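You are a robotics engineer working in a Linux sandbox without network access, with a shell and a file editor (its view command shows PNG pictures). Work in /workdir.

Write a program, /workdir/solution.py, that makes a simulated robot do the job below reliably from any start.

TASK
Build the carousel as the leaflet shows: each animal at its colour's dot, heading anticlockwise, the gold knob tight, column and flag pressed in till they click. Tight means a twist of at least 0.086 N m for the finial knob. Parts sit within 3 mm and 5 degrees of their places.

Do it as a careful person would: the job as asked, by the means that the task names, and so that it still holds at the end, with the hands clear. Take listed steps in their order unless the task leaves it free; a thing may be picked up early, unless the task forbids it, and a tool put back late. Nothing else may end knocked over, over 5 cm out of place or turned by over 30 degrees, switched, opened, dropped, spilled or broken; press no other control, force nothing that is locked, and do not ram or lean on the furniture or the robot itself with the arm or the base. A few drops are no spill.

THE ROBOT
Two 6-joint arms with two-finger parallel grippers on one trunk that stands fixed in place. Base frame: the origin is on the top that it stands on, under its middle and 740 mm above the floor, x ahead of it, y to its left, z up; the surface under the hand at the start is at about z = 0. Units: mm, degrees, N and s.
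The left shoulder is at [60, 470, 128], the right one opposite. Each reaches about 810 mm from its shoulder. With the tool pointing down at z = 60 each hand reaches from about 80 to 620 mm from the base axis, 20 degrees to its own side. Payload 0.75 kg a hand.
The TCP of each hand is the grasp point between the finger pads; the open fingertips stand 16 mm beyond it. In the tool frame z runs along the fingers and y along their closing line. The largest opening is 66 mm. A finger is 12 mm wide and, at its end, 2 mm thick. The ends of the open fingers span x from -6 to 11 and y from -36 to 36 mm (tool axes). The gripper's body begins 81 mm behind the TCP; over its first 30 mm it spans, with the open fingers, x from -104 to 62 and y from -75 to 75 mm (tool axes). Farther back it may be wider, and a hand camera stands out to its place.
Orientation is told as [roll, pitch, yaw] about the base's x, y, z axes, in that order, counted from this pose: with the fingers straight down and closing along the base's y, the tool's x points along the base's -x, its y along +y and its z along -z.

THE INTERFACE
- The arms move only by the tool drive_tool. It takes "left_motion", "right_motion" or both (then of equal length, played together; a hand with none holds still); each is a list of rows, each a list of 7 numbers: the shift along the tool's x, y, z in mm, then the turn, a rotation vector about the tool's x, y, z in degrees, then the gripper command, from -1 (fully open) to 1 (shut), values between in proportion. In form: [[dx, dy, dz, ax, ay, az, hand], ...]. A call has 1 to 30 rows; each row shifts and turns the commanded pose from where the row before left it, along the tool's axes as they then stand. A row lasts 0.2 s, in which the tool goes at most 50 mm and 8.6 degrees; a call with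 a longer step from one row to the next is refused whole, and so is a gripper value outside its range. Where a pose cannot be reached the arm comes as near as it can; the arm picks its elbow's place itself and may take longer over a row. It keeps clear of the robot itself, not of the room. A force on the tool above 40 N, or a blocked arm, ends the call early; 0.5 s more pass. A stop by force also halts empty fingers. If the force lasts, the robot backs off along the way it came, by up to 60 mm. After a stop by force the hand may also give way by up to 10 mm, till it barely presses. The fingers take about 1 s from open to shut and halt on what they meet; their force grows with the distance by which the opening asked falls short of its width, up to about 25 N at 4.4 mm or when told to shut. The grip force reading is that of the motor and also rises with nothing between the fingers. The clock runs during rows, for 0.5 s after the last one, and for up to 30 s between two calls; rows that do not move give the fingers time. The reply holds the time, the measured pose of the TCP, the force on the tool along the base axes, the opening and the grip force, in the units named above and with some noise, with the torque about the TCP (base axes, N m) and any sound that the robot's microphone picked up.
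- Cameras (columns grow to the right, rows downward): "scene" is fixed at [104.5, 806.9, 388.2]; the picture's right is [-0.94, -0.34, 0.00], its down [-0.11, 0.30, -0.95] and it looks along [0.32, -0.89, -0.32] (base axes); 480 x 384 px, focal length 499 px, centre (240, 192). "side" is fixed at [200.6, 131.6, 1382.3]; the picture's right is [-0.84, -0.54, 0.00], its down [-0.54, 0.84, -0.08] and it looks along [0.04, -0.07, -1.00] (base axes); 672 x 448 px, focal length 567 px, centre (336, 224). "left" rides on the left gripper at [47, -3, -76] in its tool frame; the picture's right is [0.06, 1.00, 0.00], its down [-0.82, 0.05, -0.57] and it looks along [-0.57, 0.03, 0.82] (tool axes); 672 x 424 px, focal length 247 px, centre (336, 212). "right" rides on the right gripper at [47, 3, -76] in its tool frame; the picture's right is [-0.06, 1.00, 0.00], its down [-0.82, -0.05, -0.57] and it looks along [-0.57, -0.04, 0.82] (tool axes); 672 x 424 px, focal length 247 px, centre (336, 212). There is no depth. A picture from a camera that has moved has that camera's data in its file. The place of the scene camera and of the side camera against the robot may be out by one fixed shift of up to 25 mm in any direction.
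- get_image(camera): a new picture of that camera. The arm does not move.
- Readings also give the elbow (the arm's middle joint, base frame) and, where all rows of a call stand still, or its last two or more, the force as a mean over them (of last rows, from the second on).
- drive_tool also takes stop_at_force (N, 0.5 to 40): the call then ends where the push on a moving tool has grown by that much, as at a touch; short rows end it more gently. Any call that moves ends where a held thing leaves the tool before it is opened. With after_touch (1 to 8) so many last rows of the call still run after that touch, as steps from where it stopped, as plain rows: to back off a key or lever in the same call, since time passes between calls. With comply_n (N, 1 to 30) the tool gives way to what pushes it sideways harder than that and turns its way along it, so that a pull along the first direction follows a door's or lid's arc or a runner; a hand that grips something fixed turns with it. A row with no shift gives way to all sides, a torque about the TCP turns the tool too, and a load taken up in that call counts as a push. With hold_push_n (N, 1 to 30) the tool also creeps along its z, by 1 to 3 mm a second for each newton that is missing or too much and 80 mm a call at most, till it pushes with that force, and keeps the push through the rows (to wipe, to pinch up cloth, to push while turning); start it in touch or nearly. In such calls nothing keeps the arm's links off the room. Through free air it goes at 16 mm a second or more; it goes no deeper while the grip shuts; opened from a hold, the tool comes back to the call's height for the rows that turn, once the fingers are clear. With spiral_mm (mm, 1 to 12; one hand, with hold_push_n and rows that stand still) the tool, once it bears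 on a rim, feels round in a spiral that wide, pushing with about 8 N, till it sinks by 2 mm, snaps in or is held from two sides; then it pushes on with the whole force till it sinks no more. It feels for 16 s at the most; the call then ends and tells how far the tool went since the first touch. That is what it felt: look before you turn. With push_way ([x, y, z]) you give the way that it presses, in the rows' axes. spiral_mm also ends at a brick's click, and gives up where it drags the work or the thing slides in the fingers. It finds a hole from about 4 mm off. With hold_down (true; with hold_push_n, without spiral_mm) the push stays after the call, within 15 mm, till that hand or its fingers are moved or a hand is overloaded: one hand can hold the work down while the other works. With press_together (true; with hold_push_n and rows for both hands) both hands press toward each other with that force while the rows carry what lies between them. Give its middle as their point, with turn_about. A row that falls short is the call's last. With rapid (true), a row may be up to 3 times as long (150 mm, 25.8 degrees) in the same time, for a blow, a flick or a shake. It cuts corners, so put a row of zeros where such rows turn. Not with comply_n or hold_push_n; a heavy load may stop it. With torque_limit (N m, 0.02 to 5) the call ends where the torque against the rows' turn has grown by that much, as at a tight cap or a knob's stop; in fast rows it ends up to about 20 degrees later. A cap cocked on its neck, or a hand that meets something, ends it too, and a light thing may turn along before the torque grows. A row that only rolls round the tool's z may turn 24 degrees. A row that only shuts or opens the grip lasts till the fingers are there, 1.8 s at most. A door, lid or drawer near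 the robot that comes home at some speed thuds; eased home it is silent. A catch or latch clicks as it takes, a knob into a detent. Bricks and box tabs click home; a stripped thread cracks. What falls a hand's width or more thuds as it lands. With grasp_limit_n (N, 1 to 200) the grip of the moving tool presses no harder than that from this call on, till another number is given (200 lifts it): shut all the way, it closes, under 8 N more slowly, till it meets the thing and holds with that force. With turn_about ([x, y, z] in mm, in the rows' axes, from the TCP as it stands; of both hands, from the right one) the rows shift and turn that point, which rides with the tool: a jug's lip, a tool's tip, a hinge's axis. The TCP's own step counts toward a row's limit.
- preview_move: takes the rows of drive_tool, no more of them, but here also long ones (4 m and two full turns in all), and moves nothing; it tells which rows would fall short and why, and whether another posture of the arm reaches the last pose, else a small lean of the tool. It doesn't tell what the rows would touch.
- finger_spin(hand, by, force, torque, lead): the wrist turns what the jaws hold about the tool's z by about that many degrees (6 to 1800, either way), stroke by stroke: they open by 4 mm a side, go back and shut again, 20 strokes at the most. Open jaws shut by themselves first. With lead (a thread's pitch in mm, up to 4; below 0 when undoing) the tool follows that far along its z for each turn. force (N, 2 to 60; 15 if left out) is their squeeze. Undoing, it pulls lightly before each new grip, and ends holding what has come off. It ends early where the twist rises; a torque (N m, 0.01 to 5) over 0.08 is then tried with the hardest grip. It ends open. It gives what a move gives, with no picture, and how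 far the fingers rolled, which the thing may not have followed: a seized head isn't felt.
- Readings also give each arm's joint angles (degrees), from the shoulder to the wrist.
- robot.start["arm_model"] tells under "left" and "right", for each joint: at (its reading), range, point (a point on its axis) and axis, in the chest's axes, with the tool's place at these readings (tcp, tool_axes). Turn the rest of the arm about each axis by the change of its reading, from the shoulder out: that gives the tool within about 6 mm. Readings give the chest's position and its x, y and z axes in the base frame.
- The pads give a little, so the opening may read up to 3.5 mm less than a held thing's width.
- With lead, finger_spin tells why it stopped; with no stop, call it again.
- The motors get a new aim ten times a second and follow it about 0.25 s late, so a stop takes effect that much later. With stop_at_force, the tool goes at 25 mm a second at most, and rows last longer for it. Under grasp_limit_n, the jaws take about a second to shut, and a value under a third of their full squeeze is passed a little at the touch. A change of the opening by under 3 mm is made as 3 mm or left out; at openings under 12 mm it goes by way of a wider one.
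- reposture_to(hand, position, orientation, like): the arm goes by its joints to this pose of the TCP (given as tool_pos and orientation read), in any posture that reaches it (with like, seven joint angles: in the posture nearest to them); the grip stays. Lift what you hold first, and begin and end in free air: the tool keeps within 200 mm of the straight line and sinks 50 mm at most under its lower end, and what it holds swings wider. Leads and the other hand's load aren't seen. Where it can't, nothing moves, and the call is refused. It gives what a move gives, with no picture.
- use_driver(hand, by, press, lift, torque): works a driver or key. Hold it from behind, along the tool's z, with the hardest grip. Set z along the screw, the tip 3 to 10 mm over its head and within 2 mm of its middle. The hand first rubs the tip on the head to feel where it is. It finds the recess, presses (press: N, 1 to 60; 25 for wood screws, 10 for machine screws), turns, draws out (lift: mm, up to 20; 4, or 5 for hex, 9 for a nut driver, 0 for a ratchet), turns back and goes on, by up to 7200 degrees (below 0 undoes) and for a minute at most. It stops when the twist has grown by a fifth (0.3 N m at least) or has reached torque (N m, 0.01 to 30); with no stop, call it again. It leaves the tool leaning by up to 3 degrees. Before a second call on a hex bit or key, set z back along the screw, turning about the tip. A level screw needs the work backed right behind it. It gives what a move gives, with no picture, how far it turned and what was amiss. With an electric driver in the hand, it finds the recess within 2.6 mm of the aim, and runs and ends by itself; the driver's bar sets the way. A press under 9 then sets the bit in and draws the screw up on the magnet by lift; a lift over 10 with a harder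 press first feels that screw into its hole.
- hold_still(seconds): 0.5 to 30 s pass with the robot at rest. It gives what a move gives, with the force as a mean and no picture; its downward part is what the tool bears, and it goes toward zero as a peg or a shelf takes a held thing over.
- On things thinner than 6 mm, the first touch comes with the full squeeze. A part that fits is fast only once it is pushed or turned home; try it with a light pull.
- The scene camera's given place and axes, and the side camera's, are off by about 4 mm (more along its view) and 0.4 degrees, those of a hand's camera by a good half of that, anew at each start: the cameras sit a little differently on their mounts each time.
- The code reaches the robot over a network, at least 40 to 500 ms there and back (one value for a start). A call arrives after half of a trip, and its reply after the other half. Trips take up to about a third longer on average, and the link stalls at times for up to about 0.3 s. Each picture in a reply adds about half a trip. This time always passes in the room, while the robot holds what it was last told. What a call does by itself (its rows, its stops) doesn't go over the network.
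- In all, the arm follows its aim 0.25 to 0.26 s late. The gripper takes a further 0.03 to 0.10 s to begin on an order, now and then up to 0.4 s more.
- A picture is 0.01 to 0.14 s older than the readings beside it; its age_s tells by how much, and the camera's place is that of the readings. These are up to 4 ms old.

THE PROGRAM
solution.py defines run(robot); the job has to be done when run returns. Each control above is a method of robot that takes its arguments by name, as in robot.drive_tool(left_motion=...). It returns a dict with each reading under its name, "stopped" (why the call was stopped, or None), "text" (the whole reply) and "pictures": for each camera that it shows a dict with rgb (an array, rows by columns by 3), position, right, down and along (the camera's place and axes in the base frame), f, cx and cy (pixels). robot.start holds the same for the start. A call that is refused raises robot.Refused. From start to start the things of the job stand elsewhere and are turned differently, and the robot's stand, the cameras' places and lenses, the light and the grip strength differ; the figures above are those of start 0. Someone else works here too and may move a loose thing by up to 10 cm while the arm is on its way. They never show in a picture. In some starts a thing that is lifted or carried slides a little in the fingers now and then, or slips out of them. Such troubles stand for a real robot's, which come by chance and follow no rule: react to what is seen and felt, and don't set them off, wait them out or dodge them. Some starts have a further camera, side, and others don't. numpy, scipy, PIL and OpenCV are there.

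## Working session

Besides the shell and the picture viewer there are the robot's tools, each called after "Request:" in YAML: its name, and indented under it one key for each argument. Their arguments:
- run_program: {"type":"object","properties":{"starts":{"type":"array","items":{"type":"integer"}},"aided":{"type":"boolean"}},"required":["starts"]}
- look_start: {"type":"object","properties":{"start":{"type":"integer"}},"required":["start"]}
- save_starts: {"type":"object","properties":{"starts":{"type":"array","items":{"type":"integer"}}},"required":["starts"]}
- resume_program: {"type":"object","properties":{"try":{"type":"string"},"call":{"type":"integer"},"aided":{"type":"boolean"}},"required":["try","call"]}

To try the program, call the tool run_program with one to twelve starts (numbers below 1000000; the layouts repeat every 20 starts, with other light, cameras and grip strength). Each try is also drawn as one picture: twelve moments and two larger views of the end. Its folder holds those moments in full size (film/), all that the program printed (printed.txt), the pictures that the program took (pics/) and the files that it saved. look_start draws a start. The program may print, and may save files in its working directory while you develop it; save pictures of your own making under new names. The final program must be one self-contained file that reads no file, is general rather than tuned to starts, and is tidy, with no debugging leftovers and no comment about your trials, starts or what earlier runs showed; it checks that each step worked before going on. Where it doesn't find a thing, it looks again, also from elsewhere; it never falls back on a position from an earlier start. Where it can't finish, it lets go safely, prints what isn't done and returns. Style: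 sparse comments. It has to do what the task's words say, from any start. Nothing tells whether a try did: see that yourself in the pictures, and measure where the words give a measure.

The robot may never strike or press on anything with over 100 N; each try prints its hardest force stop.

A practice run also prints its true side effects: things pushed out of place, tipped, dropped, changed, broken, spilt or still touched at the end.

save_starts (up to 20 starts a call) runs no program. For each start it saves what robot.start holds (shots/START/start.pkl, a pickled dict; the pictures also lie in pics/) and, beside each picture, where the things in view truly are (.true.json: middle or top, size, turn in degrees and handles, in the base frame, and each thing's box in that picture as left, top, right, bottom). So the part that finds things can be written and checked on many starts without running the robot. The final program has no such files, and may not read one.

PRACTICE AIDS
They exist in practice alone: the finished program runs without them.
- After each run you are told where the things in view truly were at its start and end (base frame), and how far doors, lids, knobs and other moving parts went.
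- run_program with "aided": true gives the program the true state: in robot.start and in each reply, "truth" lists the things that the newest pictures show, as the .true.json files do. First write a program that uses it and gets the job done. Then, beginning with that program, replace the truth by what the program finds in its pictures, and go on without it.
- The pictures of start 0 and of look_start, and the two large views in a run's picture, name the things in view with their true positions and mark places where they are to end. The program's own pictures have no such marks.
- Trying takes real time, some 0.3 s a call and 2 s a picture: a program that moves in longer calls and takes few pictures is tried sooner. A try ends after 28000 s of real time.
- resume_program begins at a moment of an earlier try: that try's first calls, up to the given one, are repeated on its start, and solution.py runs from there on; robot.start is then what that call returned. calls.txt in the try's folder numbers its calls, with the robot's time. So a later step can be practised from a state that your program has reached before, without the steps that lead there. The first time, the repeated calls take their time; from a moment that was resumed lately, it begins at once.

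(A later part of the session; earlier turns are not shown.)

```bash
cd /workdir; cat dev/sight.py dev/kin.py
```

```text
from motion import *


# ---------------------------------------------------------------- looking

STANDING = spread([2.5, 2.5, 0.3], [0.3, 0.3, 2.5])
LYING = spread([2.5, 2.5, 1.5], 3)
MOVED = spread([40, 40, 2.0], [0.3, 0.3, 20])
FALLEN = spread([40, 40, 6.0], [8, 8, 20])
GRIPPED = spread([2.0, 0.5, 2.0], [1.2, 4.0, 1.2])
SEATED = spread([0.3, 0.3, 1.0], [0.7, 0.7, 0.8])
END_ON = spread([1.2, 0, 1.2], [0, 5.0, 0])
PEG_TURNS = np.arange(-45, 45, 0.5)


def in_sight(view, X, bodies, spare=0.0):
    eye = view.node.T[:3, 3]
    depth = cast(bodies, eye, unit(X - eye).reshape(-1, 3))[0].reshape(X.shape[:-1])
    return view.shows(view.project(X)) & (depth > np.linalg.norm(X - eye, axis=-1) - spare)


def miscount(view, T, bodies):
    """By how many stripes a pole at T has to be shifted along itself for its first and last stripe to be right."""
    front = 5.2 * unit(apply(inv(T), view.node.T[:3, 3]) * [1, 1, 0])
    X = apply(T, STRIPES[:, None] * UP + front)
    shade, shown = sample(view.soft, view.project(X)[None])[0], in_sight(view, X, bodies)
    redness = shade[:, 0] - shade[:, 1]
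    red, white = shown & (redness > max(0.45, 0.6 * np.median(redness[2:5]))), shown & (redness < 0.28)
    return int(red[6] or white[1]) - int(red[0] or white[5])


def fitted(rig, view, thing, guess, doubt):
    others = rig.screens(thing)
    fit = Fit(view, thing.pieces, guess, doubt, others, rig.rng)
    fit.slip = miscount(view, fit.T, others + [(thing.pieces, fit.T)]) if thing.kind is POLE and fit.quality else 0
    fit.quality *= not fit.slip
    return fit


def agreement(rig, view, thing, T):
    """The share of a thing's borders that the view shows just where they would be at T."""
    edges = Edges(view, thing.pieces, T, rig.screens(thing))
    if len(edges) < 12:
        return 0.0
    offset, found = edges.match(view, view.project(apply(T, edges.X)), 3)
    return found @ np.exp(-0.5 * offset ** 2) / (len(edges) + 8)


def see(rig, view, thing, carriers=(), witnesses=(), least=0.45):
    """Fits a thing near where it is believed to be and takes that in; None if too little of it would show.

    Where the fit is at odds with the belief, the thing or its carriers have moved, if the witnesses' views agree.
    A hand's own camera sees a held animal end on, and can't tell how it has swung between the fingers.
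    """
    belief, camera, loose = rig.belief, view.node, (thing, *carriers)
    known, doubt = belief.doubt(thing, camera), belief.doubt(thing, camera, loose)
    fit = fitted(rig, view, thing, thing.T, known)
    holder = next((hand for hand in rig.hands if hand.held is thing), None)
    for slack, enough, margin in ((1, 0.8, 0.05), (8, 0.55, 0.2))[:2 if holder else 1]:
        if fit.quality < enough:
            wide = fitted(rig, view, thing, thing.T, known + slack * (doubt - known))
            fit = wide if wide.merit > fit.merit + margin else fit
    if fit.count < 25:
        return None
    for twin in () if thing.built else thing.kind.twins:
        turned = fitted(rig, view, thing, fit.T @ twin, doubt)
        if turned.merit > max(fit.merit + 0.15, 0.55):
            thing.local, fit = thing.local @ twin, turned
    if fit.quality < least:
        return False
    if holder and holder.camera is camera and thing.kind in ANIMALS.values():
        lever = belief.slope(thing, camera)[:, thing.cols] @ thing.lever
        fit.blur(lever @ END_ON @ lever.T)
    away = between(thing.T, fit.seen)
    shock = away @ np.linalg.solve(np.eye(6) + fit.info @ known, fit.info @ away)
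    fit.shock = shock  # dbg
    if shock > 40:
        gain = sum(agreement(rig, v, thing, fit.T) - agreement(rig, v, thing, thing.T) for v in witnesses or [view])
        fit.gain = gain  # dbg
        if gain < 0.06:
            return True
        for node in loose:
            belief.loosen(node, node.play)
    belief.update(thing, camera, fit.seen, fit.info)
    return True


def see_slid(rig, view, part):
    """Looks for a held part that has slid or swung in the fingers."""
    held = part.local
    for slide in (0, -12, 12):
        part.local = held @ pose(UP * slide)
        rig.belief.loosen(part, 6 * part.play, 0)
        if see(rig, view, part, least=0.65):
            return True
    part.local = held
    return False


def spot(rig, view, thing, regions, play, least=0.45, decoys=()):
    """Searches regions (rests, centre, reach) for a thing and takes in the best match, if that is good enough."""
    belief, camera, kind = rig.belief, view.node, thing.kind
    eye, before = camera.T[:3, 3], (thing.T, thing.play, thing.parent)
    thing.found = False
    view.cover(rig.screens(thing))
    others = [other.middle for other in rig.things if other.found] + list(decoys)

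    def trial(T):
        thing.put(T, play)
        ray, pinned = unit(thing.middle - eye), np.zeros((6, 6))
        pinned[:3, :3], pinned[5, 5] = (np.eye(3) - np.outer(ray, ray)) / 3 ** 2, np.radians(0.5 * kind.step) ** -2
        fit = fitted(rig, view, thing, T, np.linalg.inv(np.linalg.inv(belief.doubt(thing, camera)) + pinned))
        taken = any(norm(apply(fit.T, kind.middle) - middle) < 18 for middle in others)
        return fit.merit * (not taken) * (fit.count >= 20), T, fit

    def restriped(T, slip):
        shift, ray = T[:3, 2] * slip * (STRIPES[1] - STRIPES[0]), apply(T, kind.middle) - eye
        return pose(shift - ray * shift[2] / ray[2]) @ T

    trials = [trial(T) for region in regions for T in scan(view, thing.pieces, *region, 6)]
    trials += [trial(restriped(T, fit.slip)) for _, T, fit in trials if fit.slip]
    if trials:
        trials += [trial(max(trials, key=lambda t: t[0])[1] @ twin) for twin in kind.twins]
        merit, T, fit = max(trials, key=lambda t: t[0])
        if merit > least:
            thing.put(T, play)
            belief.update(thing, camera, fit.seen, fit.info)
            return True
    thing.put(*before)
    thing.found = False
    return False


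def orient(rig, view, plinth):
    """Turns the plinth's estimate by the quarter turns that the dots' colours call for."""
    spots = apply(plinth.T, [[[*polar(76, 90 * k + side), DECK] for side in (0, -20, 20)] for k in range(4)])
    shown = in_sight(view, spots, rig.screens(plinth)).all(1)
    shades = sample(view.soft, view.project(spots))
    steps, due = shades[:, 0] - shades[:, 1:].mean(1), SHADES[list(DOTS)] - SHADES[WOOD]
    rig.votes += [np.linalg.norm(steps - np.roll(due, k, 0), axis=1) @ shown for k in range(4)]
    turns = int(rig.votes.argmin())
    plinth.local, rig.votes = plinth.local @ pose(R=rz(90 * turns)), np.roll(rig.votes, -turns)


def peg_marks(view, T):
    """For each turn of the peg from T, how well the yellow under the column's flange fits what it would leave bare."""
    ticks = np.arange(-15, 15, 0.4)
    disc = np.array([(x, y, PEG) for x in ticks for y in ticks if np.hypot(x, y) < 15])
    shifts = np.array(list(itertools.product(np.arange(-1.5, 1.6, 0.5), repeat=2)))
    shade = sample(np.log(view.rgb + 12), view.project(apply(T, disc)) + shifts[:, None])
    eye, bare = apply(inv(T), view.node.T[:3, 3]), []
    for turn in PEG_TURNS:
        near, far = slab(eye @ rz(turn), (disc - eye) @ rz(turn), SQUARE_PEG.lo, SQUARE_PEG.hi + UP)
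        bare.append(near.max(1) > np.minimum(far.min(1), 1))
    bare, yellow = [unit(a - a.mean(1, keepdims=True)) for a in (np.array(bare, float), shade[..., 1] - shade[..., 2])]
    return (bare @ yellow.T).max(1)


def aim(hand, target, heading, down, far, high=14, roll=0):
    """The tool pose from which the camera sees the target that many degrees off its axis, away from the fingers."""
    along = (leaning([0, 0, 0], heading, 0) @ hand.mount)[:3, 2]
    sight = np.r_[polar(np.cos(np.radians(down)), heading), -np.sin(np.radians(down))]
    T = leaning([0, 0, 0], heading, np.degrees(np.arcsin(-along[2])) - down + high)
    T = pose(R=rot(sight * np.radians(roll))) @ T
    return pose(target - far * sight - (T @ hand.camera.local)[:3, 3]) @ T


def foresee(view, thing, others, origin):
    """The information that a view should give on a thing's pose about an origin; the room is a poor backdrop."""
    edges = Edges(view, thing.pieces, thing.T, others, gap=7)
    X, eye = apply(thing.T, edges.X), view.node.T[:3, 3]
    clear = edges.backed | on_table(eye + (X - eye) * eye[2] / np.maximum(eye[2] - X[:, 2:], 1))
    J = view.slopes(X, edges.n, origin)
    return J.T @ (J * np.where(clear, 2, 0.6)[:, None]) * edge_weight(2 * len(X)) * (len(X) > 14)


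def bearing(hand, point):
    d = point - hand.chain.shoulder
    return np.degrees(np.arctan2(d[1], d[0]))


def park(hand):
    T = leaning([215, 330 * hand.side, 270], -40 * hand.side, 10)
    if apart(hand.T, T, 30, 15) > 1 and not hand.travel(T, None if hand.held else WIDEST):
        raise Trouble(f'the {hand.name} arm finds no way out')


def reach(hand, T, opening=None):
    """Goes to T with the other arm out of the way, if need be by way of its own parking place."""
    park(hand.rig.other(hand))
    if not hand.travel(T, opening):
        park(hand)
        if not hand.travel(T, opening):
            raise Trouble(f'the {hand.name} arm finds no way')


def overlook(hand, point, turn, down, far, high=14):
    """Takes the camera to about that view of a point, or to the nearest that it can."""
    space, tries = Space(hand), 0
    for swing, lower, farther in sorted(itertools.product((0, -15, 15, -30, 30), (0, -10, 10, -20), (0, 30, 60, 100)),
                                        key=lambda way: abs(way[0]) / 15 + abs(way[1]) / 10 + way[2] / 30):
        T = aim(hand, point, bearing(hand, point) + hand.side * turn + swing, down + lower, far + farther, high)
        if tries < 3 and hand.room(T) > 3 and space.gap(T, WIDEST) > 15:
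            tries += 1
            if hand.travel(T, WIDEST, 15):
                return True
    return False
from geom import *


# ---------------------------------------------------------------- arms

class Chain:
    """An arm's geometry. Joints: azimuth, shoulder, elbow, forearm roll, wrist pitch, wrist roll (radians)."""
    LOW = np.radians([-170, -85, 14, -150, 15, -166])
    HIGH = np.radians([170, 78, 140, 150, 121, 166])

    def __init__(self, model, chest):
        point = np.array(model['point'], float) + chest
        self.shoulder = point[1]
        self.upper = norm(point[3] - point[1])
        self.fore = norm(point[5] - point[3])
        self.hand = norm(np.array(model['tcp']) + chest - point[5])

    def joints(self, T):
        """The joint angles for a tool pose; beyond reach the elbow's angle comes out as zero."""
        d = T[:3, 3] - self.hand * T[:3, 2] - self.shoulder
        far = min(norm(d), self.upper + self.fore)
        azimuth = np.arctan2(d[1], d[0])
        elbow = np.arccos(np.clip((far ** 2 - self.upper ** 2 - self.fore ** 2) / (2 * self.upper * self.fore), -1, 1))
        shoulder = np.arctan2(norm(d[:2]), d[2]) - np.arctan2(self.fore * np.sin(elbow),
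                                                              self.upper + self.fore * np.cos(elbow))
        W = (rot(UP * azimuth) @ rot([0, shoulder + elbow, 0])).T @ T[:3, :3]
        return np.array([azimuth, shoulder, elbow, np.arctan2(W[1, 2], W[0, 2]),
                         np.arccos(np.clip(W[2, 2], -1, 1)), np.arctan2(W[2, 1], -W[2, 0])])

    def frames(self, q):
        """A point on each joint's axis, the axes and the tool's pose."""
        R, p, points, axes = np.eye(3), self.shoulder, [], []
        for angle, k, length in zip(q, (2, 1, 1, 2, 1, 2), (0, self.upper, self.fore, 0, 0, self.hand)):
            points.append(p)
            axes.append(R[:, k])
            R = R @ rot(np.eye(3)[k] * angle)
            p = p + length * R[:, 2]
        return np.array(points), np.array(axes), pose(p, R)

    def tool(self, q):
        return self.frames(q)[2]

    def room(self, q):
        """Degrees left to the nearest joint limit; a wrist right over the shoulder counts as a limit too."""
        out = self.upper * np.sin(q[1]) + self.fore * np.sin(q[1] + q[2])
        return min(np.degrees(min((q - self.LOW).min(), (self.HIGH - q).min())), (out - 50) / 2)
```

```bash
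cd /workdir; sed -n 1,420p dev/task.py
```

```text
from plan import *


# ---------------------------------------------------------------- finding the parts

SWEEP = ((10, 55, 0, 0), (45, 55, 0, 0), (-25, 60, -60, -50), (25, 70, -80, 40), (-5, 45, 20, -90), (55, 50, -30, 60))


def lose(part):
    part.put(part.T, LYING)
    part.found, part.missed, part.built, part.squared, part.views = False, True, False, False, 0


def doubt(rig, part):
    """Where a part that can't leave the carousel isn't in its place, the carousel itself has to be found anew."""
    if part.captive:
        rig.plinth.found = False
    else:
        lose(part)


def is_plausible(rig, part):
    return (apply(part.T, part.kind.hull)[:, 2].min() > -6
            and all(norm(p.middle - part.middle) > 9 for p in rig.parts if p.found and p is not part))


def sweep(rig, hand, parts, centre, fallen=False):
    """Looks at a region from one side after another till each of these parts has shown twice, or thrice if fallen."""
    park(rig.other(hand))
    decoys = []
    for turn, down, x, y in SWEEP:
        unsure = [part for part in parts if not part.found or part.views < 2]
        if not unsure:
            break
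        target, focus = centre + [x, y * hand.side, 0], unsure[0] if fallen and unsure[0].found else None
        if focus:
            target = focus.middle
        elif all(part.found for part in unsure):
            target = np.mean([part.T[:3, 3] for part in unsure], 0)
        if not overlook(hand, target, turn, down, 220 if focus else 300, 20):
            continue
        view = rig.view(hand)
        see(rig, view, rig.plinth)
        for part in [part for part in rig.parts if part.found and not part.built]:
            seen = see(rig, view, part)
            part.views += bool(seen)
            if part in unsure and (seen is False or seen is None and part is focus or not is_plausible(rig, part)):
                decoys += [part.middle] * (part is focus)
                lose(part)
        for part in parts:
            if not part.found:
                seek(rig, view, part, centre, fallen, decoys)


def seek(rig, view, part, centre, fallen, decoys):
    rests = [part.kind.standing()] + [part.kind.lying()] * (fallen and bool(part.kind.falls))
    regions = [(way, centre * [1, 1, 0] + 2 * UP, 180) for way in rests]
    if fallen and part.T[2, 3] > 12:
        regions += [(rests[0], part.T[:3, 3], 20)]
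    if fallen and norm(rig.plinth.T[:2, 3] - centre[:2]) < 240:
        regions += [(way, rig.plinth.T[:3, 3] + DECK * UP, 75) for way in rests]
    if spot(rig, view, part, regions, FALLEN if fallen else MOVED, decoys=decoys):
        away = np.r_[unit((part.middle - view.node.T[:3, 3]) * [1, 1, fallen]), 0, 0, 0]
        rig.belief.loosen(part, np.outer(away, away) * 7 ** 2)
        part.play, part.views = (LYING, 0) if fallen else (STANDING, 1)
        part.tumbled |= bool(tilt_of(part.T) > 45)


def find_carousel(rig):
    """Goes by the plinth, or by the canopy once that hides it."""
    plinth, flat = rig.plinth, spread([40, 40, 0.3], [0.1, 0.1, 20])
    mark = rig.canopy if rig.canopy.built else plinth
    known, above_table = plinth.T, UP * mark.T[2, 3]
    for y, hand in itertools.product((0, 120, -120), [hand for hand in rig.hands if not hand.held]):
        centre = known[:3, 3] + [0, y, 0] + above_table
        park(rig.other(hand))
        if not overlook(hand, centre, 0, 65 - 20 * (mark is not plinth), 320):
            continue
        view = rig.view(hand)
        if spot(rig, view, mark, [(mark.kind.standing(), centre, 170)], flat, 0.55):
            if mark is plinth:
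                rig.votes = np.zeros(4)
                orient(rig, view, plinth)
            else:
                T, seat = mark.T, min(mark.seats, key=lambda seat: abs(yaw_of(inv(mark.T) @ known @ seat)))
                plinth.put(T @ inv(seat), STANDING)
                mark.put(T, SEATED, plinth)
            plinth.play = spread([2.5, 2.5, 0.05], [0.03, 0.03, 2])
            return
    raise Trouble('the plinth is not in sight')


def calibrate(rig, hand):
    """Views of the plinth from all round tell the arm's errors."""
    park(rig.other(hand))
    for turn, down, far in ((0, 65, 290), (45, 50, 280), (-40, 50, 280), (10, 35, 300), (-15, 80, 270)):
        if overlook(hand, rig.plinth.middle, turn, down, far):
            view = rig.view(hand)
            if see(rig, view, rig.plinth):
                orient(rig, view, rig.plinth)
            else:
                find_carousel(rig)


def survey(rig):
    find_carousel(rig)
    for hand in rig.hands:
        calibrate(rig, hand)
        sweep(rig, hand, [part for part in rig.parts if part.side == hand.side], np.array([300, 270 * hand.side, 0]))
    for hand, y in itertools.product(rig.hands, (130, 380, 270)):
        missing = [part for part in rig.parts if part.views < 2]
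        if missing:
            sweep(rig, hand, missing, np.array([280, y * hand.side, 0]))
    if not all(part.found for part in rig.parts):
        raise Trouble('not all parts are in sight')
    clouds = np.vstack([apply(part.T, part.kind.cloud) for part in rig.parts])
    rig.stock, rig.back = clouds[:, :2], max(400, clouds[:, 0].max(), rig.plinth.T[0, 3] + 90) + 15
    rig.floor = TRAY_FLOOR


def recover(rig, part):
    """Finds a part that isn't where it was, and checks on its neighbours."""
    last = part.middle * [1, 1, 0]
    near = [part] + [p for p in rig.parts if p is not part and not p.built and norm(p.middle[:2] - last[:2]) < 200]
    for p in near:
        p.views = min(p.views, 1)
    places = sorted(itertools.product((150, 340), (-420, -210, 0, 210, 420), [0]), key=lambda p: norm(p - last))
    for centre in [last, last] + places:
        centre = np.clip(centre, [150, -450, 0], [400, 450, 0])
        hand = min(rig.hands, key=lambda hand: norm(hand.chain.shoulder - centre))
        sweep(rig, hand, near, centre, True)
        near = [part]
        if part.found and part.views > 1:
            return
    raise Trouble(f'the {part.name} is not in sight')


# ---------------------------------------------------------------- taking and leaving

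BLOCKED = 18.0


def take(rig, hand, part, grip):
    planned, far, wide = part.T, standoff(part.kind, grip), grip.width + grip.spare

    def grasp():
        return (part.T if part.kind.period else turned_like(part.T, planned)) @ grip.T

    reach(hand, behind(grasp(), far), wide)
    for back in (far, 20):
        hand.line(behind(grasp(), back), step=8)
        if see(rig, rig.view(hand), part) is False:
            lose(part)
        if not part.found or apart(grasp(), planned @ grip.T, 25, 25) > 1:
            hand.line(behind(hand.T, far + 15 - back))
            raise Trouble(f'the {part.name} is not where it was')
    T, gently = grasp(), {'stop_at_force': BLOCKED} if part.tumbled else {}
    for _ in range(3):
        hand.settle(behind(T, 12), within=0.8, tries=3)
        if hand.line(T, step=5, **gently) and hand.force[2] < BLOCKED:
            hand.settle(T, within=0.8, height=0.8, tries=2)
        say('   miss', hand.miss(T))
        if norm(hand.miss(T)) < 2.2:
            break
    else:
        hand.bear()
    hand.shut()
    say('   opening', hand.opening)
    if not max(2, grip.width - 5) < hand.opening < grip.width + 3:
        hand.open(wide)
        hand.line(behind(hand.T, far), free=False)
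        lose(part)
        raise Trouble(f'the {part.name} is not between the fingers')
    part.home = part.T if part.home is None else part.home
    part.pieces, part.squared, part.balks = part.kind.pieces, False, 0
    part.put(hand.T @ inv(grip.T), GRIPPED, hand.frame, UP * 8)
    hand.held, hand.grip = part, grip
    hand.slack.forget(0.3)


def fetch(rig, hand, part, grip):
    take(rig, hand, part, grip)
    hand.rise(LIFT, 6)
    see(rig, rig.view(hand), part)


def lower(hand, part, goal, height, mouth, step=1.2, point=0.0):
    """Lowers a part in straight steps, steering a point of its axis, to a height over the goal; False if blocked."""
    out = unit((goal[:3, 3] - hand.chain.shoulder) * [1, 1, 0])
    across, calm, pushed, pauses, last = np.cross(UP, out), 2.0, 0.0, 5, None
    while True:
        z, miss = part.T[2, 3], apply(goal, UP * point) - apply(part.T, UP * point)
        over, sideways, down = z - goal[2, 3] - mouth, miss @ across, step
        say('   . %5.1f r%5.1f t%5.1f F %.1f' % (over, miss @ out, sideways, hand.force[2]))
        if over + mouth < height + 0.4:
            return True
        if over > 1.5:
            calm = np.clip(hand.force[2], calm, 6)
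        if hand.force[2] > calm + 3 or pushed > (16 if over > 1.5 else 8):
            return False
        if 0.5 < over < 3 and norm(miss[:2]) > 0.8 and pauses:
            down, pauses = 0.3, pauses - 1
        steer = (out * np.clip(0.3 * miss @ out, -0.45, 0.45)
                 + across * np.clip(0.6 * sideways + 0.5 * (sideways - (last or sideways)), -1.2, 1.2))
        if not hand.drive([pose(steer - UP * down) @ hand.command]):
            return False
        sunk, last = z - part.T[2, 3], sideways
        pushed = 0 if sunk > 0.6 * step else pushed + down - sunk


def release(hand, part):
    hand.bear()
    hand.held = None
    part.put(part.T, LYING)
    hand.open(hand.grip.width + LEAVING)
    hand.slack.forget(0.3)
    hand.line(behind(hand.T, standoff(part.kind, hand.grip)), step=6, free=False)


def set_down(rig, hand, part, goal):
    mouth = 2 if part.kind.stands or tilt_of(goal) > 45 else part.kind.depth + 4
    reach(hand, above(goal, mouth + 23) @ inv(part.local))
    rig.belief.loosen(part, 0.3 * part.play)
    watch(rig, part, [hand])
    goal = goal if part.kind.period else turned_like(goal, part.T)
    hand.line(above(goal, mouth + 7) @ inv(part.local), step=4)
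    lower(hand, part, goal, -5, mouth, step=1.5)
    release(hand, part)
    part.put(pose([*(part.T - goal)[:2, 3], 0]) @ goal, LYING if tilt_of(goal) > 45 else STANDING)
    part.views = 2
    if see(rig, rig.view(hand), part) is False:
        lose(part)


# ---------------------------------------------------------------- mounting

LIGHT, FIRM = 6, 34
THREAD, DRAG = 6.0, 1.0


def vantage(rig, hand, part, goal):
    """Takes the other hand to where its camera tells most about the held part's foot over its goal."""
    other, kind, rng, space = rig.other(hand), part.kind, rig.rng, Space(rig.other(hand))
    seated, foot = goal @ inv(part.local), part.T[:3, 3]
    skin = box_points(hand_boxes(hand.opening + LEAVING), 25)
    stations = [seated, behind(seated, standoff(kind, hand.grip))]
    space.add_partner([apply(T, skin) for T in stations] + [apply(part.T, kind.cloud)])
    known = np.linalg.inv(rig.belief.doubt(part, rig.plinth) + spread(0.3, 0.3))
    target, options = foot - UP * 0.3 * (foot[2] - DECK), []
    for way in rng.uniform([-80, 12, 110, -15, -130], [80, 55, 250, 20, 130], (2500, 5)):
        T = aim(other, target, bearing(other, target) + way[0], *way[1:])
        if other.room(T) > 4 and space.gap(T, WIDEST) > 14:
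            view, blur = Prospect(rig.lens[other.name], T @ other.camera.local), 0
            for thing, least in ((part, spread(30, 30)), (part.landmarks[-1], spread(3, 1))):
                others = rig.screens(thing, other) + [(other.boxes(WIDEST), T)]
                blur = blur + np.linalg.inv(foresee(view, thing, others, foot) + np.linalg.inv(least))
            left = np.diag(np.linalg.inv(known + np.linalg.inv(blur))) @ [1, 1, 0.3, 400, 400, 200]
            options.append((left * (1 + abs(way[4]) / 600), T))
            if len(options) == 70:
                break
    return any(other.travel(T, WIDEST, 12) for _, T in sorted(options, key=lambda option: option[0])[:6])


def watch(rig, part, hands):
    """Brings the estimates up to date; tells whether the carousel showed, and for each hand whether the part did."""
    views = [rig.view(hand) for hand in hands]

    def shows(thing, carriers=()):
        return [see(rig, view, thing, carriers, views) for view in views]

    base = any(shows(rig.plinth))
    marks = [any(shows(mark, [] if base else [rig.plinth])) for mark in part.landmarks[1:] if mark.built]
    seen = shows(part)
    if hands[-1].held is part and not any(seen) and False in seen:
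        k = seen.index(False)
        seen[k] = see_slid(rig, views[k], part)
    return base or any(marks), seen


def confirm(rig, part, hands):
    steady, seen = watch(rig, part, hands)
    if not steady:
        rig.plinth.found = False
        raise Trouble('the carousel is not where it was')
    return seen


def aimed(rig, part, seat):
    """The seat in the base frame; where any turn will do, with the part's present one."""
    goal = rig.plinth.T @ seat
    return turned_like(goal, part.T) if part.spins else goal


def misfit(rig, part, seat):
    """How far the part's foot is beside and over its seat, and by how many degrees it is askew."""
    d = between(aimed(rig, part, seat), part.T)
    say('   misfit', d[:3], np.degrees(d[3:]))
    return norm(d[:2]), d[2], np.degrees(norm(d[3:]))


def square_up(rig, hand, column):
    """Holds the column aslant before the other hand's camera, to find how its peg is turned."""
    other, marks = rig.other(hand), []
    park(other)
    foot, space = np.array([290, 50 * hand.side, 190]), Space(hand)
    slant = rz(bearing(other, foot)) @ rot([0, np.radians(45), 0])
    poses = [pose(foot, slant @ rz(spin)) @ inv(column.local) for spin in range(0, 360, 15)]
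    poses = [T for T in poses if hand.room(T) > 5 and space.gap(T, hand.opening) > 12]
    if not poses or not hand.travel(min(poses, key=lambda T: norm(hand.joints_for(T) - hand.q))):
        raise Trouble('no way to show the column')
    see(rig, rig.view(hand), column)
    for turn in (-25, 25, 0, -40, 40):
        if len(marks) < 3 and overlook(other, apply(column.T, UP * PEG), turn, 10, 140):
            view = rig.view(other)
            if see(rig, view, column):
                nominal = turned_like(column.T, hand.T @ inv(hand.grip.T))
                marks.append(peg_marks(view, nominal))
                view.log['nominal'] = nominal  # dbg
                say('   peg', turn, PEG_TURNS[marks[-1].argmax()], '%.2f %.2f' % (marks[-1].max(), marks[-1].min()))
    if not marks or np.max(marks) < 0.4:
        raise Trouble('the peg of the column does not show')
    column.local = inv(hand.T) @ turned_like(column.T, nominal @ pose(R=rz(PEG_TURNS[np.sum(marks, 0).argmax()])))
    column.squared = True


def hover(rig, hand, part, seat, height, least):
    """The tool pose that holds the part that high over its seat; it has to leave the least gap to all else."""
    T = above(aimed(rig, part, seat), height) @ inv(part.local)
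    say('   hover room %.1f gap %.1f' % (hand.room(T), Space(hand, [part], alone=True).gap(T, hand.opening)))
    if hand.room(T) < -6 or Space(hand, [part], alone=True).gap(T, hand.opening) < least:
        raise Trouble(f'the hand has no room to put the {part.name} in')
    return T


def align(rig, hand, part, seat, hands):
    """Brings the part upright over the mouth of its seat, coming from above."""
    depth, rise, shown = part.kind.depth, part.kind.rise, False
    for shares in ((0.6, 0.35), (0.8, 0.4), (0.8, 0.4)):
        for share in shares:
            hand.line(hover(rig, hand, part, seat, depth + share * rise, -2), step=4)
            seen = confirm(rig, part, hands)
            shown |= any(seen) and seen[0] is not False
            beside, _, askew = misfit(rig, part, seat)
            if askew > 15 or beside > 20:
                raise Trouble(f'the {part.name} is not held as it seemed')
        if askew < 1.3 and beside < 3:
            break
    if not shown:
        raise Trouble(f'the {part.name} does not show over its place')
    if askew > 2.5:
        raise Trouble(f'the {part.name} cannot be held upright')
    hover(rig, hand, part, seat, 0, 0)


def work_in(hand, part, goal, height, *steps):
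    """Lowers a part, and wriggles it wherever it stalls."""
    for size in (1.0, 1.4, 1.8):
        if lower(hand, part, goal, height, part.kind.depth, *steps):
            return True
        say('   wriggle', size)
        hand.wriggle(size)
    return lower(hand, part, goal, height, part.kind.depth, *steps)


def enter(rig, hand, part, seat, hands):
    """Tries the mouth lightly, at the likeliest pose and then round it, till the foot goes in."""
    kind = part.kind
    for side, way in zip((0, 1, -1), rig.rng.uniform(0, 360) + np.array([0, 0, 30])):
        probe = pose(R=rz(2.5 * side)) if kind is COLUMN else pose([*polar(0.6 * side, way), 0])
        align(rig, hand, part, seat @ probe, hands)
        goal = aimed(rig, part, seat @ probe)
        checkpoint(rig, 'hover ' + part.name)
        truth(rig, part.name); truth(rig, 'plinth')  # dbg
        if work_in(hand, part, goal, kind.depth - part.bite):
            return goal
        say('   BLOCKED')
        withdraw(rig, hand, part, seat)
    raise Trouble(f'the {part.name} does not go in')


def withdraw(rig, hand, part, seat):
    rise = (rig.plinth.T @ seat)[2, 3] + part.kind.depth + part.kind.rise - part.T[2, 3]
    hand.rise(max(rise, 0), 4, free=False)
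    rig.belief.loosen(part, 0.3 * part.play)
    rig.belief.loosen(rig.plinth, 0.1 * rig.plinth.play)


def press(rig, hand, part, goal, force):
    """Pushes straight down, making up for the joints' give, till that force is read or a click is heard."""
    chain, clicks, lowest, point = hand.chain, rig.clicks, goal[2, 3] - 8, inv(part.local)[2, 3] - 8
    J = hand.jacobian(apply(hand.tool.read @ part.local, UP * point))
    command, free = chain.joints(hand.command), np.array([0.4, 0.4, 0, 0.006, 0.006, 0.006])
    for _ in range(int(force / 2) + 4):
        if rig.clicks > clicks or hand.force[2] > force or norm(hand.force) > 36 or part.T[2, 3] < lowest:
            break
        drift = between(part.T @ pose(UP * point), goal @ pose(UP * point)) * [1, 1, 0, 1, 1, 1]
        say('   p %5.1f' % (part.T[2, 3] - goal[2, 3]), drift[:2], np.degrees(drift[3:]), hand.force)
        steer = np.clip(0.6 * (drift - np.clip(drift, -free, free)), -3 * free, 3 * free)
        command = command + np.linalg.solve(J, steer) - 2.5 * J[2] / JOINT_STIFFNESS
        if not hand.drive([chain.tool(command)]):
            break
    say('   P %5.1f' % (part.T[2, 3] - goal[2, 3]), hand.force)


def mount(rig, hand, part, goal):
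    kind, seat = part.kind, inv(rig.plinth.T) @ goal
    if kind is COLUMN and not part.squared:
        return square_up(rig, hand, part)
    reach(hand, above(goal, kind.depth + kind.rise) @ inv(part.local))
    rig.belief.loosen(part, 0.3 * part.play)
    watch(rig, part, [hand])
    if misfit(rig, part, seat)[2] > 12:
        part.balks += 1
        raise Trouble(f'the {part.name} has swung in the fingers')
    hands = [rig.other(hand), hand] if vantage(rig, hand, part, rig.plinth.T @ seat) else [hand]
    clicks = rig.clicks
    try:
        goal = enter(rig, hand, part, seat, hands)
        steps = 2.2, inv(part.local)[2, 3] - 8
        if not lower(hand, part, goal, 0.5, kind.depth, *steps):
```

```bash
cd /workdir; sed -n 420,800p dev/task.py; cat dev/main.py
```

```text
        if not lower(hand, part, goal, 0.5, kind.depth, *steps):
            work_in(hand, part, goal, 5.0 if part.clicks else 2.5, *steps)
        checkpoint(rig, 'in ' + part.name)
        if rig.clicks == clicks:
            press(rig, hand, part, goal, FIRM if part.clicks else LIGHT)
        part.fast |= part.clicks and rig.clicks > clicks
        if not (part.clicks and part.fast):
            check_depth(rig, hand, part, seat, hands)
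    except Trouble:
        if hand.held:
            part.squared, part.balks = False, part.balks + 1
            withdraw(rig, hand, part, seat)
        raise
    release(hand, part)
    count_in(rig, part, seat)
    if not (any(watch(rig, part, hands)[1]) and is_seated(rig, part, seat) or part.clicks and part.fast):
        lose(part)
        raise Trouble(f'the {part.name} does not sit in its place')
    if kind is CANOPY:
        part.fast = is_true(rig, part)


def check_depth(rig, hand, part, seat, hands):
    hand.bear()
    rig.belief.loosen(part, part.play)
    rig.belief.loosen(rig.plinth, 0.2 * rig.plinth.play)
    watch(rig, part, hands)
    beside, over, askew = misfit(rig, part, seat)
    if part.kind is POLE and part.tumbled and 2.2 < over < 6:
        withdraw(rig, hand, part, seat)
        part.put(part.T @ END_FOR_END, GRIPPED, hand.frame, UP * 8)
        raise Trouble('the pole is upside down: its stripes stand too high')
    if beside > 5 or over > 3.5 or askew > 8:
        raise Trouble(f'the {part.name} does not go home')


def count_in(rig, part, seat):
    play = SEATED * (0.1 if part.clicks and part.fast else 1) + spread(0, [0, 0, 2.5 * (part.kind is CANOPY)])
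    part.put(aimed(rig, part, seat), play, rig.plinth)
    part.built = bool(norm((seat - part.seats[0])[:2, 3]) < 5)
    part.seat = seat if part.built else None


def is_seated(rig, part, seat):
    beside, over, askew = misfit(rig, part, seat)
    if part.kind is KNOB:
        over -= np.clip(over, -THREAD, 0)
    return np.hypot(beside, over) < 2.8 and askew < (7.5 if part.kind is CANOPY else 4.5)


def skew_of(canopy):
    """The canopy has play to turn in, and the poles lean as it does."""
    say('   canopy turned %.1f' % wrap(yaw_of(inv(canopy.seat) @ canopy.local), 90))
    return wrap(yaw_of(inv(canopy.seat) @ canopy.local), 90)


def is_true(rig, canopy):
    return abs(skew_of(canopy)) < 3.6 if rig.knob.fast else abs(skew_of(canopy) - DRAG) < 2.2


def press_home(rig, part):
    """Takes a part that is in its seat but hasn't clicked, and presses it again."""
    _, hand, grip, _ = Planner(rig, part).moves([part.T], [(0, part.T)], True)[0]
    if not hand:
        raise Trouble(f'neither hand can press the {part.name}')
    clicks, goal = rig.clicks, part.T
    take(rig, hand, part, grip)
    try:
        press(rig, hand, part, turned_like(goal, part.T), FIRM)
    finally:
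        part.fast = rig.clicks > clicks
        release(hand, part)
        count_in(rig, part, part.seat)
    if not part.fast:
        raise Trouble(f'the {part.name} does not click')


# ---------------------------------------------------------------- screwing

PITCH, STROKE, TIGHT = 2.0, 270.0, 0.16
NECK, BASE, HUB = 17.0, 7.0, 33.0


class Spinner:
    """A hand that stands as upright as it can over a round part, to grip it with the fingertips that far up."""
    PAD = 13.0

    def __init__(self, rig, part, tips, roll):
        self.rig, self.part, self.tips, self.roll = rig, part, tips, roll
        self.clear = tips + 10
        hands = sorted(rig.hands, key=lambda hand: norm(hand.chain.shoulder - part.middle))
        for self.lean, self.hand in itertools.product(range(16), hands):
            if self.hand.room(self.perch(tips)) > 16 - self.lean / 3 and self.hand.room(self.perch(self.clear)) > 4:
                break
        else:
            raise Trouble(f'neither hand can stand over the {part.name}')
        say('stance', part.name, self.hand.name, self.lean)
        reach(self.hand, behind(self.perch(tips, 10), 35), 46)
        self.look()
        self.hand.line(self.perch(self.clear), step=6)

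    def perch(self, tips, lean=0):
        point = apply(self.part.T, UP * (tips + 16 - self.PAD))
        T = leaning(point, bearing(self.hand, point), self.lean + lean)
        return behind(T, self.PAD) @ pose(R=rz(self.roll))

    def look(self):
        return any(confirm(self.rig, self.rig.knob, [self.hand]))

    def grip(self, force):
        """Shuts the fingers on the part, and tells how wide it is there."""
        hand = self.hand
        hand.roll(self.roll - np.degrees(hand.q[5]), 8)
        self.look()
        for _ in range(3):
            hand.line(self.perch(self.tips + 7), step=4)
            lower(hand, hand, self.perch(self.tips), 0.5, 0, point=self.PAD)
            hand.bear()
            if abs(hand.miss(self.perch(self.tips))[2]) < 3.5:
                break
        hand.shut(force)
        say('   opening', hand.opening, 'z %.1f' % (hand.T[2, 3] - self.perch(self.tips)[2, 3]))
        return hand.opening

    def let_go(self):
        self.hand.bear()
        self.hand.open(46)
        self.hand.line(self.perch(self.clear) @ pose(R=rz(np.degrees(self.hand.q[5]) - self.roll)), step=4)
        self.rig.belief.loosen(self.rig.plinth, 0.3 * self.rig.plinth.play)


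def slacken(rig, knob):
    spinner = Spinner(rig, knob, NECK, 45.0)
    try:
        spinner.grip(200)
        spinner.hand.roll(-90, 5, PITCH)
    finally:
        knob.fast = False
        spinner.let_go()
    rig.belief.loosen(rig.canopy, rig.canopy.play)
    spinner.look()


def true_up(rig, canopy):
    """Turns the canopy to a little past its place, as the knob will drag it back."""
    if rig.knob.fast:
        slacken(rig, rig.knob)
    spinner = Spinner(rig, canopy, HUB, 0.0)
    try:
        if abs(spinner.grip(16) - 32.5) > 3.5:
            raise Trouble('the canopy is not between the fingers')
        spinner.hand.roll(1.2 * (skew_of(canopy) - DRAG), 1.5, rest=2, torque_limit=0.2)
    finally:
        spinner.let_go()
    rig.belief.loosen(canopy, canopy.play)
    spinner.look()
    truth(rig, 'canopy'); truth(rig, 'plinth')  # dbg
    canopy.fast = is_true(rig, canopy)
    if not canopy.fast:
        raise Trouble('the canopy is still turned')


def twist_up(hand):
    """Turns on slowly with the hardest grip, and tells the twist that the knob bears.

    The readings are noisy and have the wrist's friction in them, so tight is set well above what the task asks.
    """
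    twists = []
    for _ in range(7):
        hand.roll(1.5, 1.5, rest=2, grasp_limit_n=200)
        twists.append(hand.twist)
        say('   nudge %.1f twist %.2f' % (np.degrees(hand.q[5]), hand.twist), hand.force, hand.opening)
        if len(twists) > 3 and not 0.08 < np.mean(twists[-4:]) < TIGHT:
            break
    return np.mean(twists[-4:])


def stroke(hand):
    """Turns the gripped knob as far as the wrist, the grip or the thread goes, and tells the twist at the end."""
    hand.bear(3)
    for _ in range(16):
        left = STROKE / 2 - np.degrees(hand.q[5])
        if left < 3 or hand.opening < 17:
            break
        free = hand.roll(min(left, 30), 5, PITCH, torque_limit=0.1, grasp_limit_n=16)
        say('   roll', free, '%.0f twist %.2f z %.1f' % (np.degrees(hand.q[5]), hand.twist, hand.T[2, 3]), hand.force, hand.opening)
        if hand.opening >= 17 and (not free or hand.twist > 0.11):
            twist = twist_up(hand)
            if twist > 0.08:
                return twist
    return 0.0


def tighten(rig, knob):
    """Runs the knob down by its neck, well clear of the canopy, and takes it by its base where that grip slips."""
    spinner, jams, misses = Spinner(rig, knob, NECK, -STROKE / 2), 0, 0
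    for _ in range(12):
        try:
            gripped = 17 < spinner.grip(16) < 33
            twist = stroke(spinner.hand) if gripped else 0.0
            turned = np.degrees(spinner.hand.q[5]) + STROKE / 2
        finally:
            spinner.let_go()
        over = misfit(rig, knob, knob.seat)[1] - PITCH * turned / 360
        knob.put(above(aimed(rig, knob, knob.seat), np.clip(over, -THREAD, 0)), SEATED, rig.plinth)
        if spinner.look() and turned > 90:
            knob.captive = rig.canopy.captive = True
        truth(rig, 'knob'); truth(rig, 'plinth'); truth(rig, 'canopy')  # dbg
        down = misfit(rig, knob, knob.seat)[1] < 2.5 - THREAD
        jams, misses = jams + (twist >= TIGHT), (misses + 1) * (not gripped)
        knob.fast = twist >= TIGHT and (down or jams > 2)
        if knob.fast:
            return
        if misses > 2:
            doubt(rig, knob)
            raise Trouble('the knob is not between the fingers')
        spinner.tips = BASE if misses or down and (twist or over < -THREAD - 1) else NECK
    raise Trouble('the knob does not get tight')


# ---------------------------------------------------------------- the job

class Part(Thing):
    """It goes to any turn of its seat that looks the same; bite is the depth that tells that it has entered."""

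    def __init__(self, rig, name, kind, side, seat, landmarks=(), period=None, clicks=False, bite=4.5):
        super().__init__(rig.belief, name, kind)
        self.period = kind.period if period is None else period
        self.side, self.clicks, self.bite, self.fast = side, clicks, bite, not clicks and kind is not KNOB
        self.seats = [seat @ pose(R=rz(yaw)) for yaw in range(0, 360, self.period or 15)]
        self.landmarks, self.views = [rig.plinth, *landmarks], 0
        self.seat, self.home, self.balks = None, None, 0
        self.squared = self.captive = self.tumbled = False
        rig.things.append(self)
        rig.parts.append(self)

    @property
    def spins(self):
        """Its turn doesn't matter, or isn't known."""
        return not self.period or self.kind is COLUMN and not self.squared

    @property
    def done(self):
        return self.built and self.fast


def lay_out(rig):
    """The parts in the leaflet's order."""
    rig.plinth = Thing(rig.belief, 'plinth', PLINTH)
    rig.plinth.local, rig.plinth.built = pose([290, 20, 0]), True
    rig.things.append(rig.plinth)
    shoulder = DECK - PEG + SHOULDER
    column = Part(rig, 'column', COLUMN, -1, pose(UP * (DECK - PEG)), period=90, clicks=True)
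    for k, (name, kind) in enumerate(ANIMALS.items()):
        Part(rig, name, kind, 1, pose([*polar(55, 90 * k), DECK - kind.depth], rz(90 * k + 90)))
    for k in range(4):
        Part(rig, 'pole', POLE, 1, pose([*polar(75, 90 * k + 45), DECK - POLE.depth]))
    canopy = rig.canopy = Part(rig, 'canopy', CANOPY, -1, pose(UP * shoulder), [column])
    knob = rig.knob = Part(rig, 'knob', KNOB, -1, pose(UP * (shoulder + HUB_TOP + THREAD)), [column, canopy], bite=4.0)
    Part(rig, 'flag', FLAG, -1, pose(UP * (shoulder + HUB_TOP + KNOB_TOP - FLAG.depth)), [canopy, knob],
         period=0, clicks=True, bite=3.5)


def in_order(rig):
    """Within a step of the leaflet, the place farthest from the left arm comes first."""
    def near(seats):
        return -norm((rig.plinth.T @ seats[0])[:3, 3] - rig.left.chain.shoulder)

    animals = sorted(rig.parts[1:5], key=lambda animal: near(animal.seats))
    poles = sorted(rig.parts[5:9], key=lambda pole: norm(pole.middle - rig.right.chain.shoulder))
    for pole, seats in zip(poles, sorted([pole.seats for pole in poles], key=near)):
        pole.seats = seats
    return rig.parts[:1] + animals + poles + rig.parts[9:]


def advance(rig, part):
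    """Does the next thing that the part needs."""
    if not rig.plinth.found:
        return find_carousel(rig)
    if not part.found:
        return recover(rig, part)
    if part.built:
        return {CANOPY: true_up, KNOB: tighten}.get(part.kind, press_home)(rig, part)
    held = any(hand.held is part for hand in rig.hands)
    if not held and part.seat is not None and is_seated(rig, part, part.seat):
        return count_in(rig, part, part.seat)
    seats = [rig.plinth.T @ seat for seat in part.seats]
    if part.spins:
        seats = [seats[0] @ pose(R=rz(yaw)) for yaw in range(0, 360, 15)]
    regrip = held and part.balks > 2
    part.balks *= not regrip
    hand, grip, goal, final = Planner(rig, part).next_move(None if held else part.T, seats, regrip)
    if not hand:
        if not held:
            lose(part)
        raise Trouble(f'neither hand can bring the {part.name} to its place')
    say('plan', part.name, hand.name, 'held' if held else 'fetch', final, goal[:3, 3], 'lean %.0f' % (180 - tilt_of(goal @ grip.T)), 't=%.0f' % rig.time)
    if not held:
        fetch(rig, hand, part, grip)
    elif final:
        mount(rig, hand, part, goal)
    else:
        set_down(rig, hand, part, goal)


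def attempt(step, *arguments):
    """Tells whether a step went through."""
    try:
        step(*arguments)
    except Exception as trouble:
        print('trouble:', trouble)
        say('TROUBLE', trouble if isinstance(trouble, Trouble) else 'CRASH ' + __import__('traceback').format_exc())
        return False
    return True


def build(rig, parts):
    """Goes through the parts in turn; False where one can't be got into its place."""
    for part in parts:
        troubles = 0
        for _ in range(70):
            if part.done or troubles > 17:
                break
            if not attempt(advance, rig, part):
                troubles += 1 if part.found else 3
        if not part.built:
            return False
        checkpoint(rig, 'done ' + part.name)
    return True


def inspect(rig, parts):
    """Looks at the carousel from four sides; a part that isn't in its seat counts as lost."""
    shown = {part: [] for part in parts if part.built}
    for hand in rig.hands:
        park(rig.other(hand))
        for turn in (-30, 30):
            if overlook(hand, rig.plinth.T[:3, 3] + 90 * UP, turn, 30, 250):
                view = rig.view(hand)
                if not see(rig, view, rig.plinth):
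                    find_carousel(rig)
                    continue
                for part, record in shown.items():
                    record.append(see(rig, view, part))
    for part, record in shown.items():
        say('inspect', part.name, record)
        if not is_seated(rig, part, part.seat) if any(record) else record.count(False) > 2:
            doubt(rig, part)
        if part.kind is CANOPY and part.built:
            part.fast = is_true(rig, part)


def put_aside(rig, hand):
    part = hand.held
    planner = Planner(rig, part)
    goal = planner.moves([None], [(0, rest) for rest in planner.rests(True)], False)[0][3]
    if goal is None or not attempt(set_down, rig, hand, part, goal) and hand.held:
        lower(hand, part, above(part.T, -part.T[2, 3] - 10), 0, 0, step=3)
        release(hand, part)


def assemble(rig):
    if not any(attempt(survey, rig) for _ in range(3)):
        return
    checkpoint(rig, 'survey')
    parts = in_order(rig)
    if build(rig, parts[:9]):
        attempt(inspect, rig, parts[1:9])
        if build(rig, parts[1:11]):
            attempt(inspect, rig, parts[9:11])
            build(rig, parts[9:])


def finish_up(rig):
    for hand in rig.hands:
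        if hand.held:
            attempt(put_aside, rig, hand)
    for hand in rig.hands:
        any(attempt(park, hand) for _ in range(3))
    undone = [part.name + (' (in place, but not fast)' if part.built else '') for part in rig.parts if not part.done]
    print('not done: ' + ', '.join(undone) if undone else 'the carousel is built')
from task import *


def run(robot):
    rig = Rig(robot)
    lay_out(rig)
    attempt(assemble, rig)
    finish_up(rig)
```

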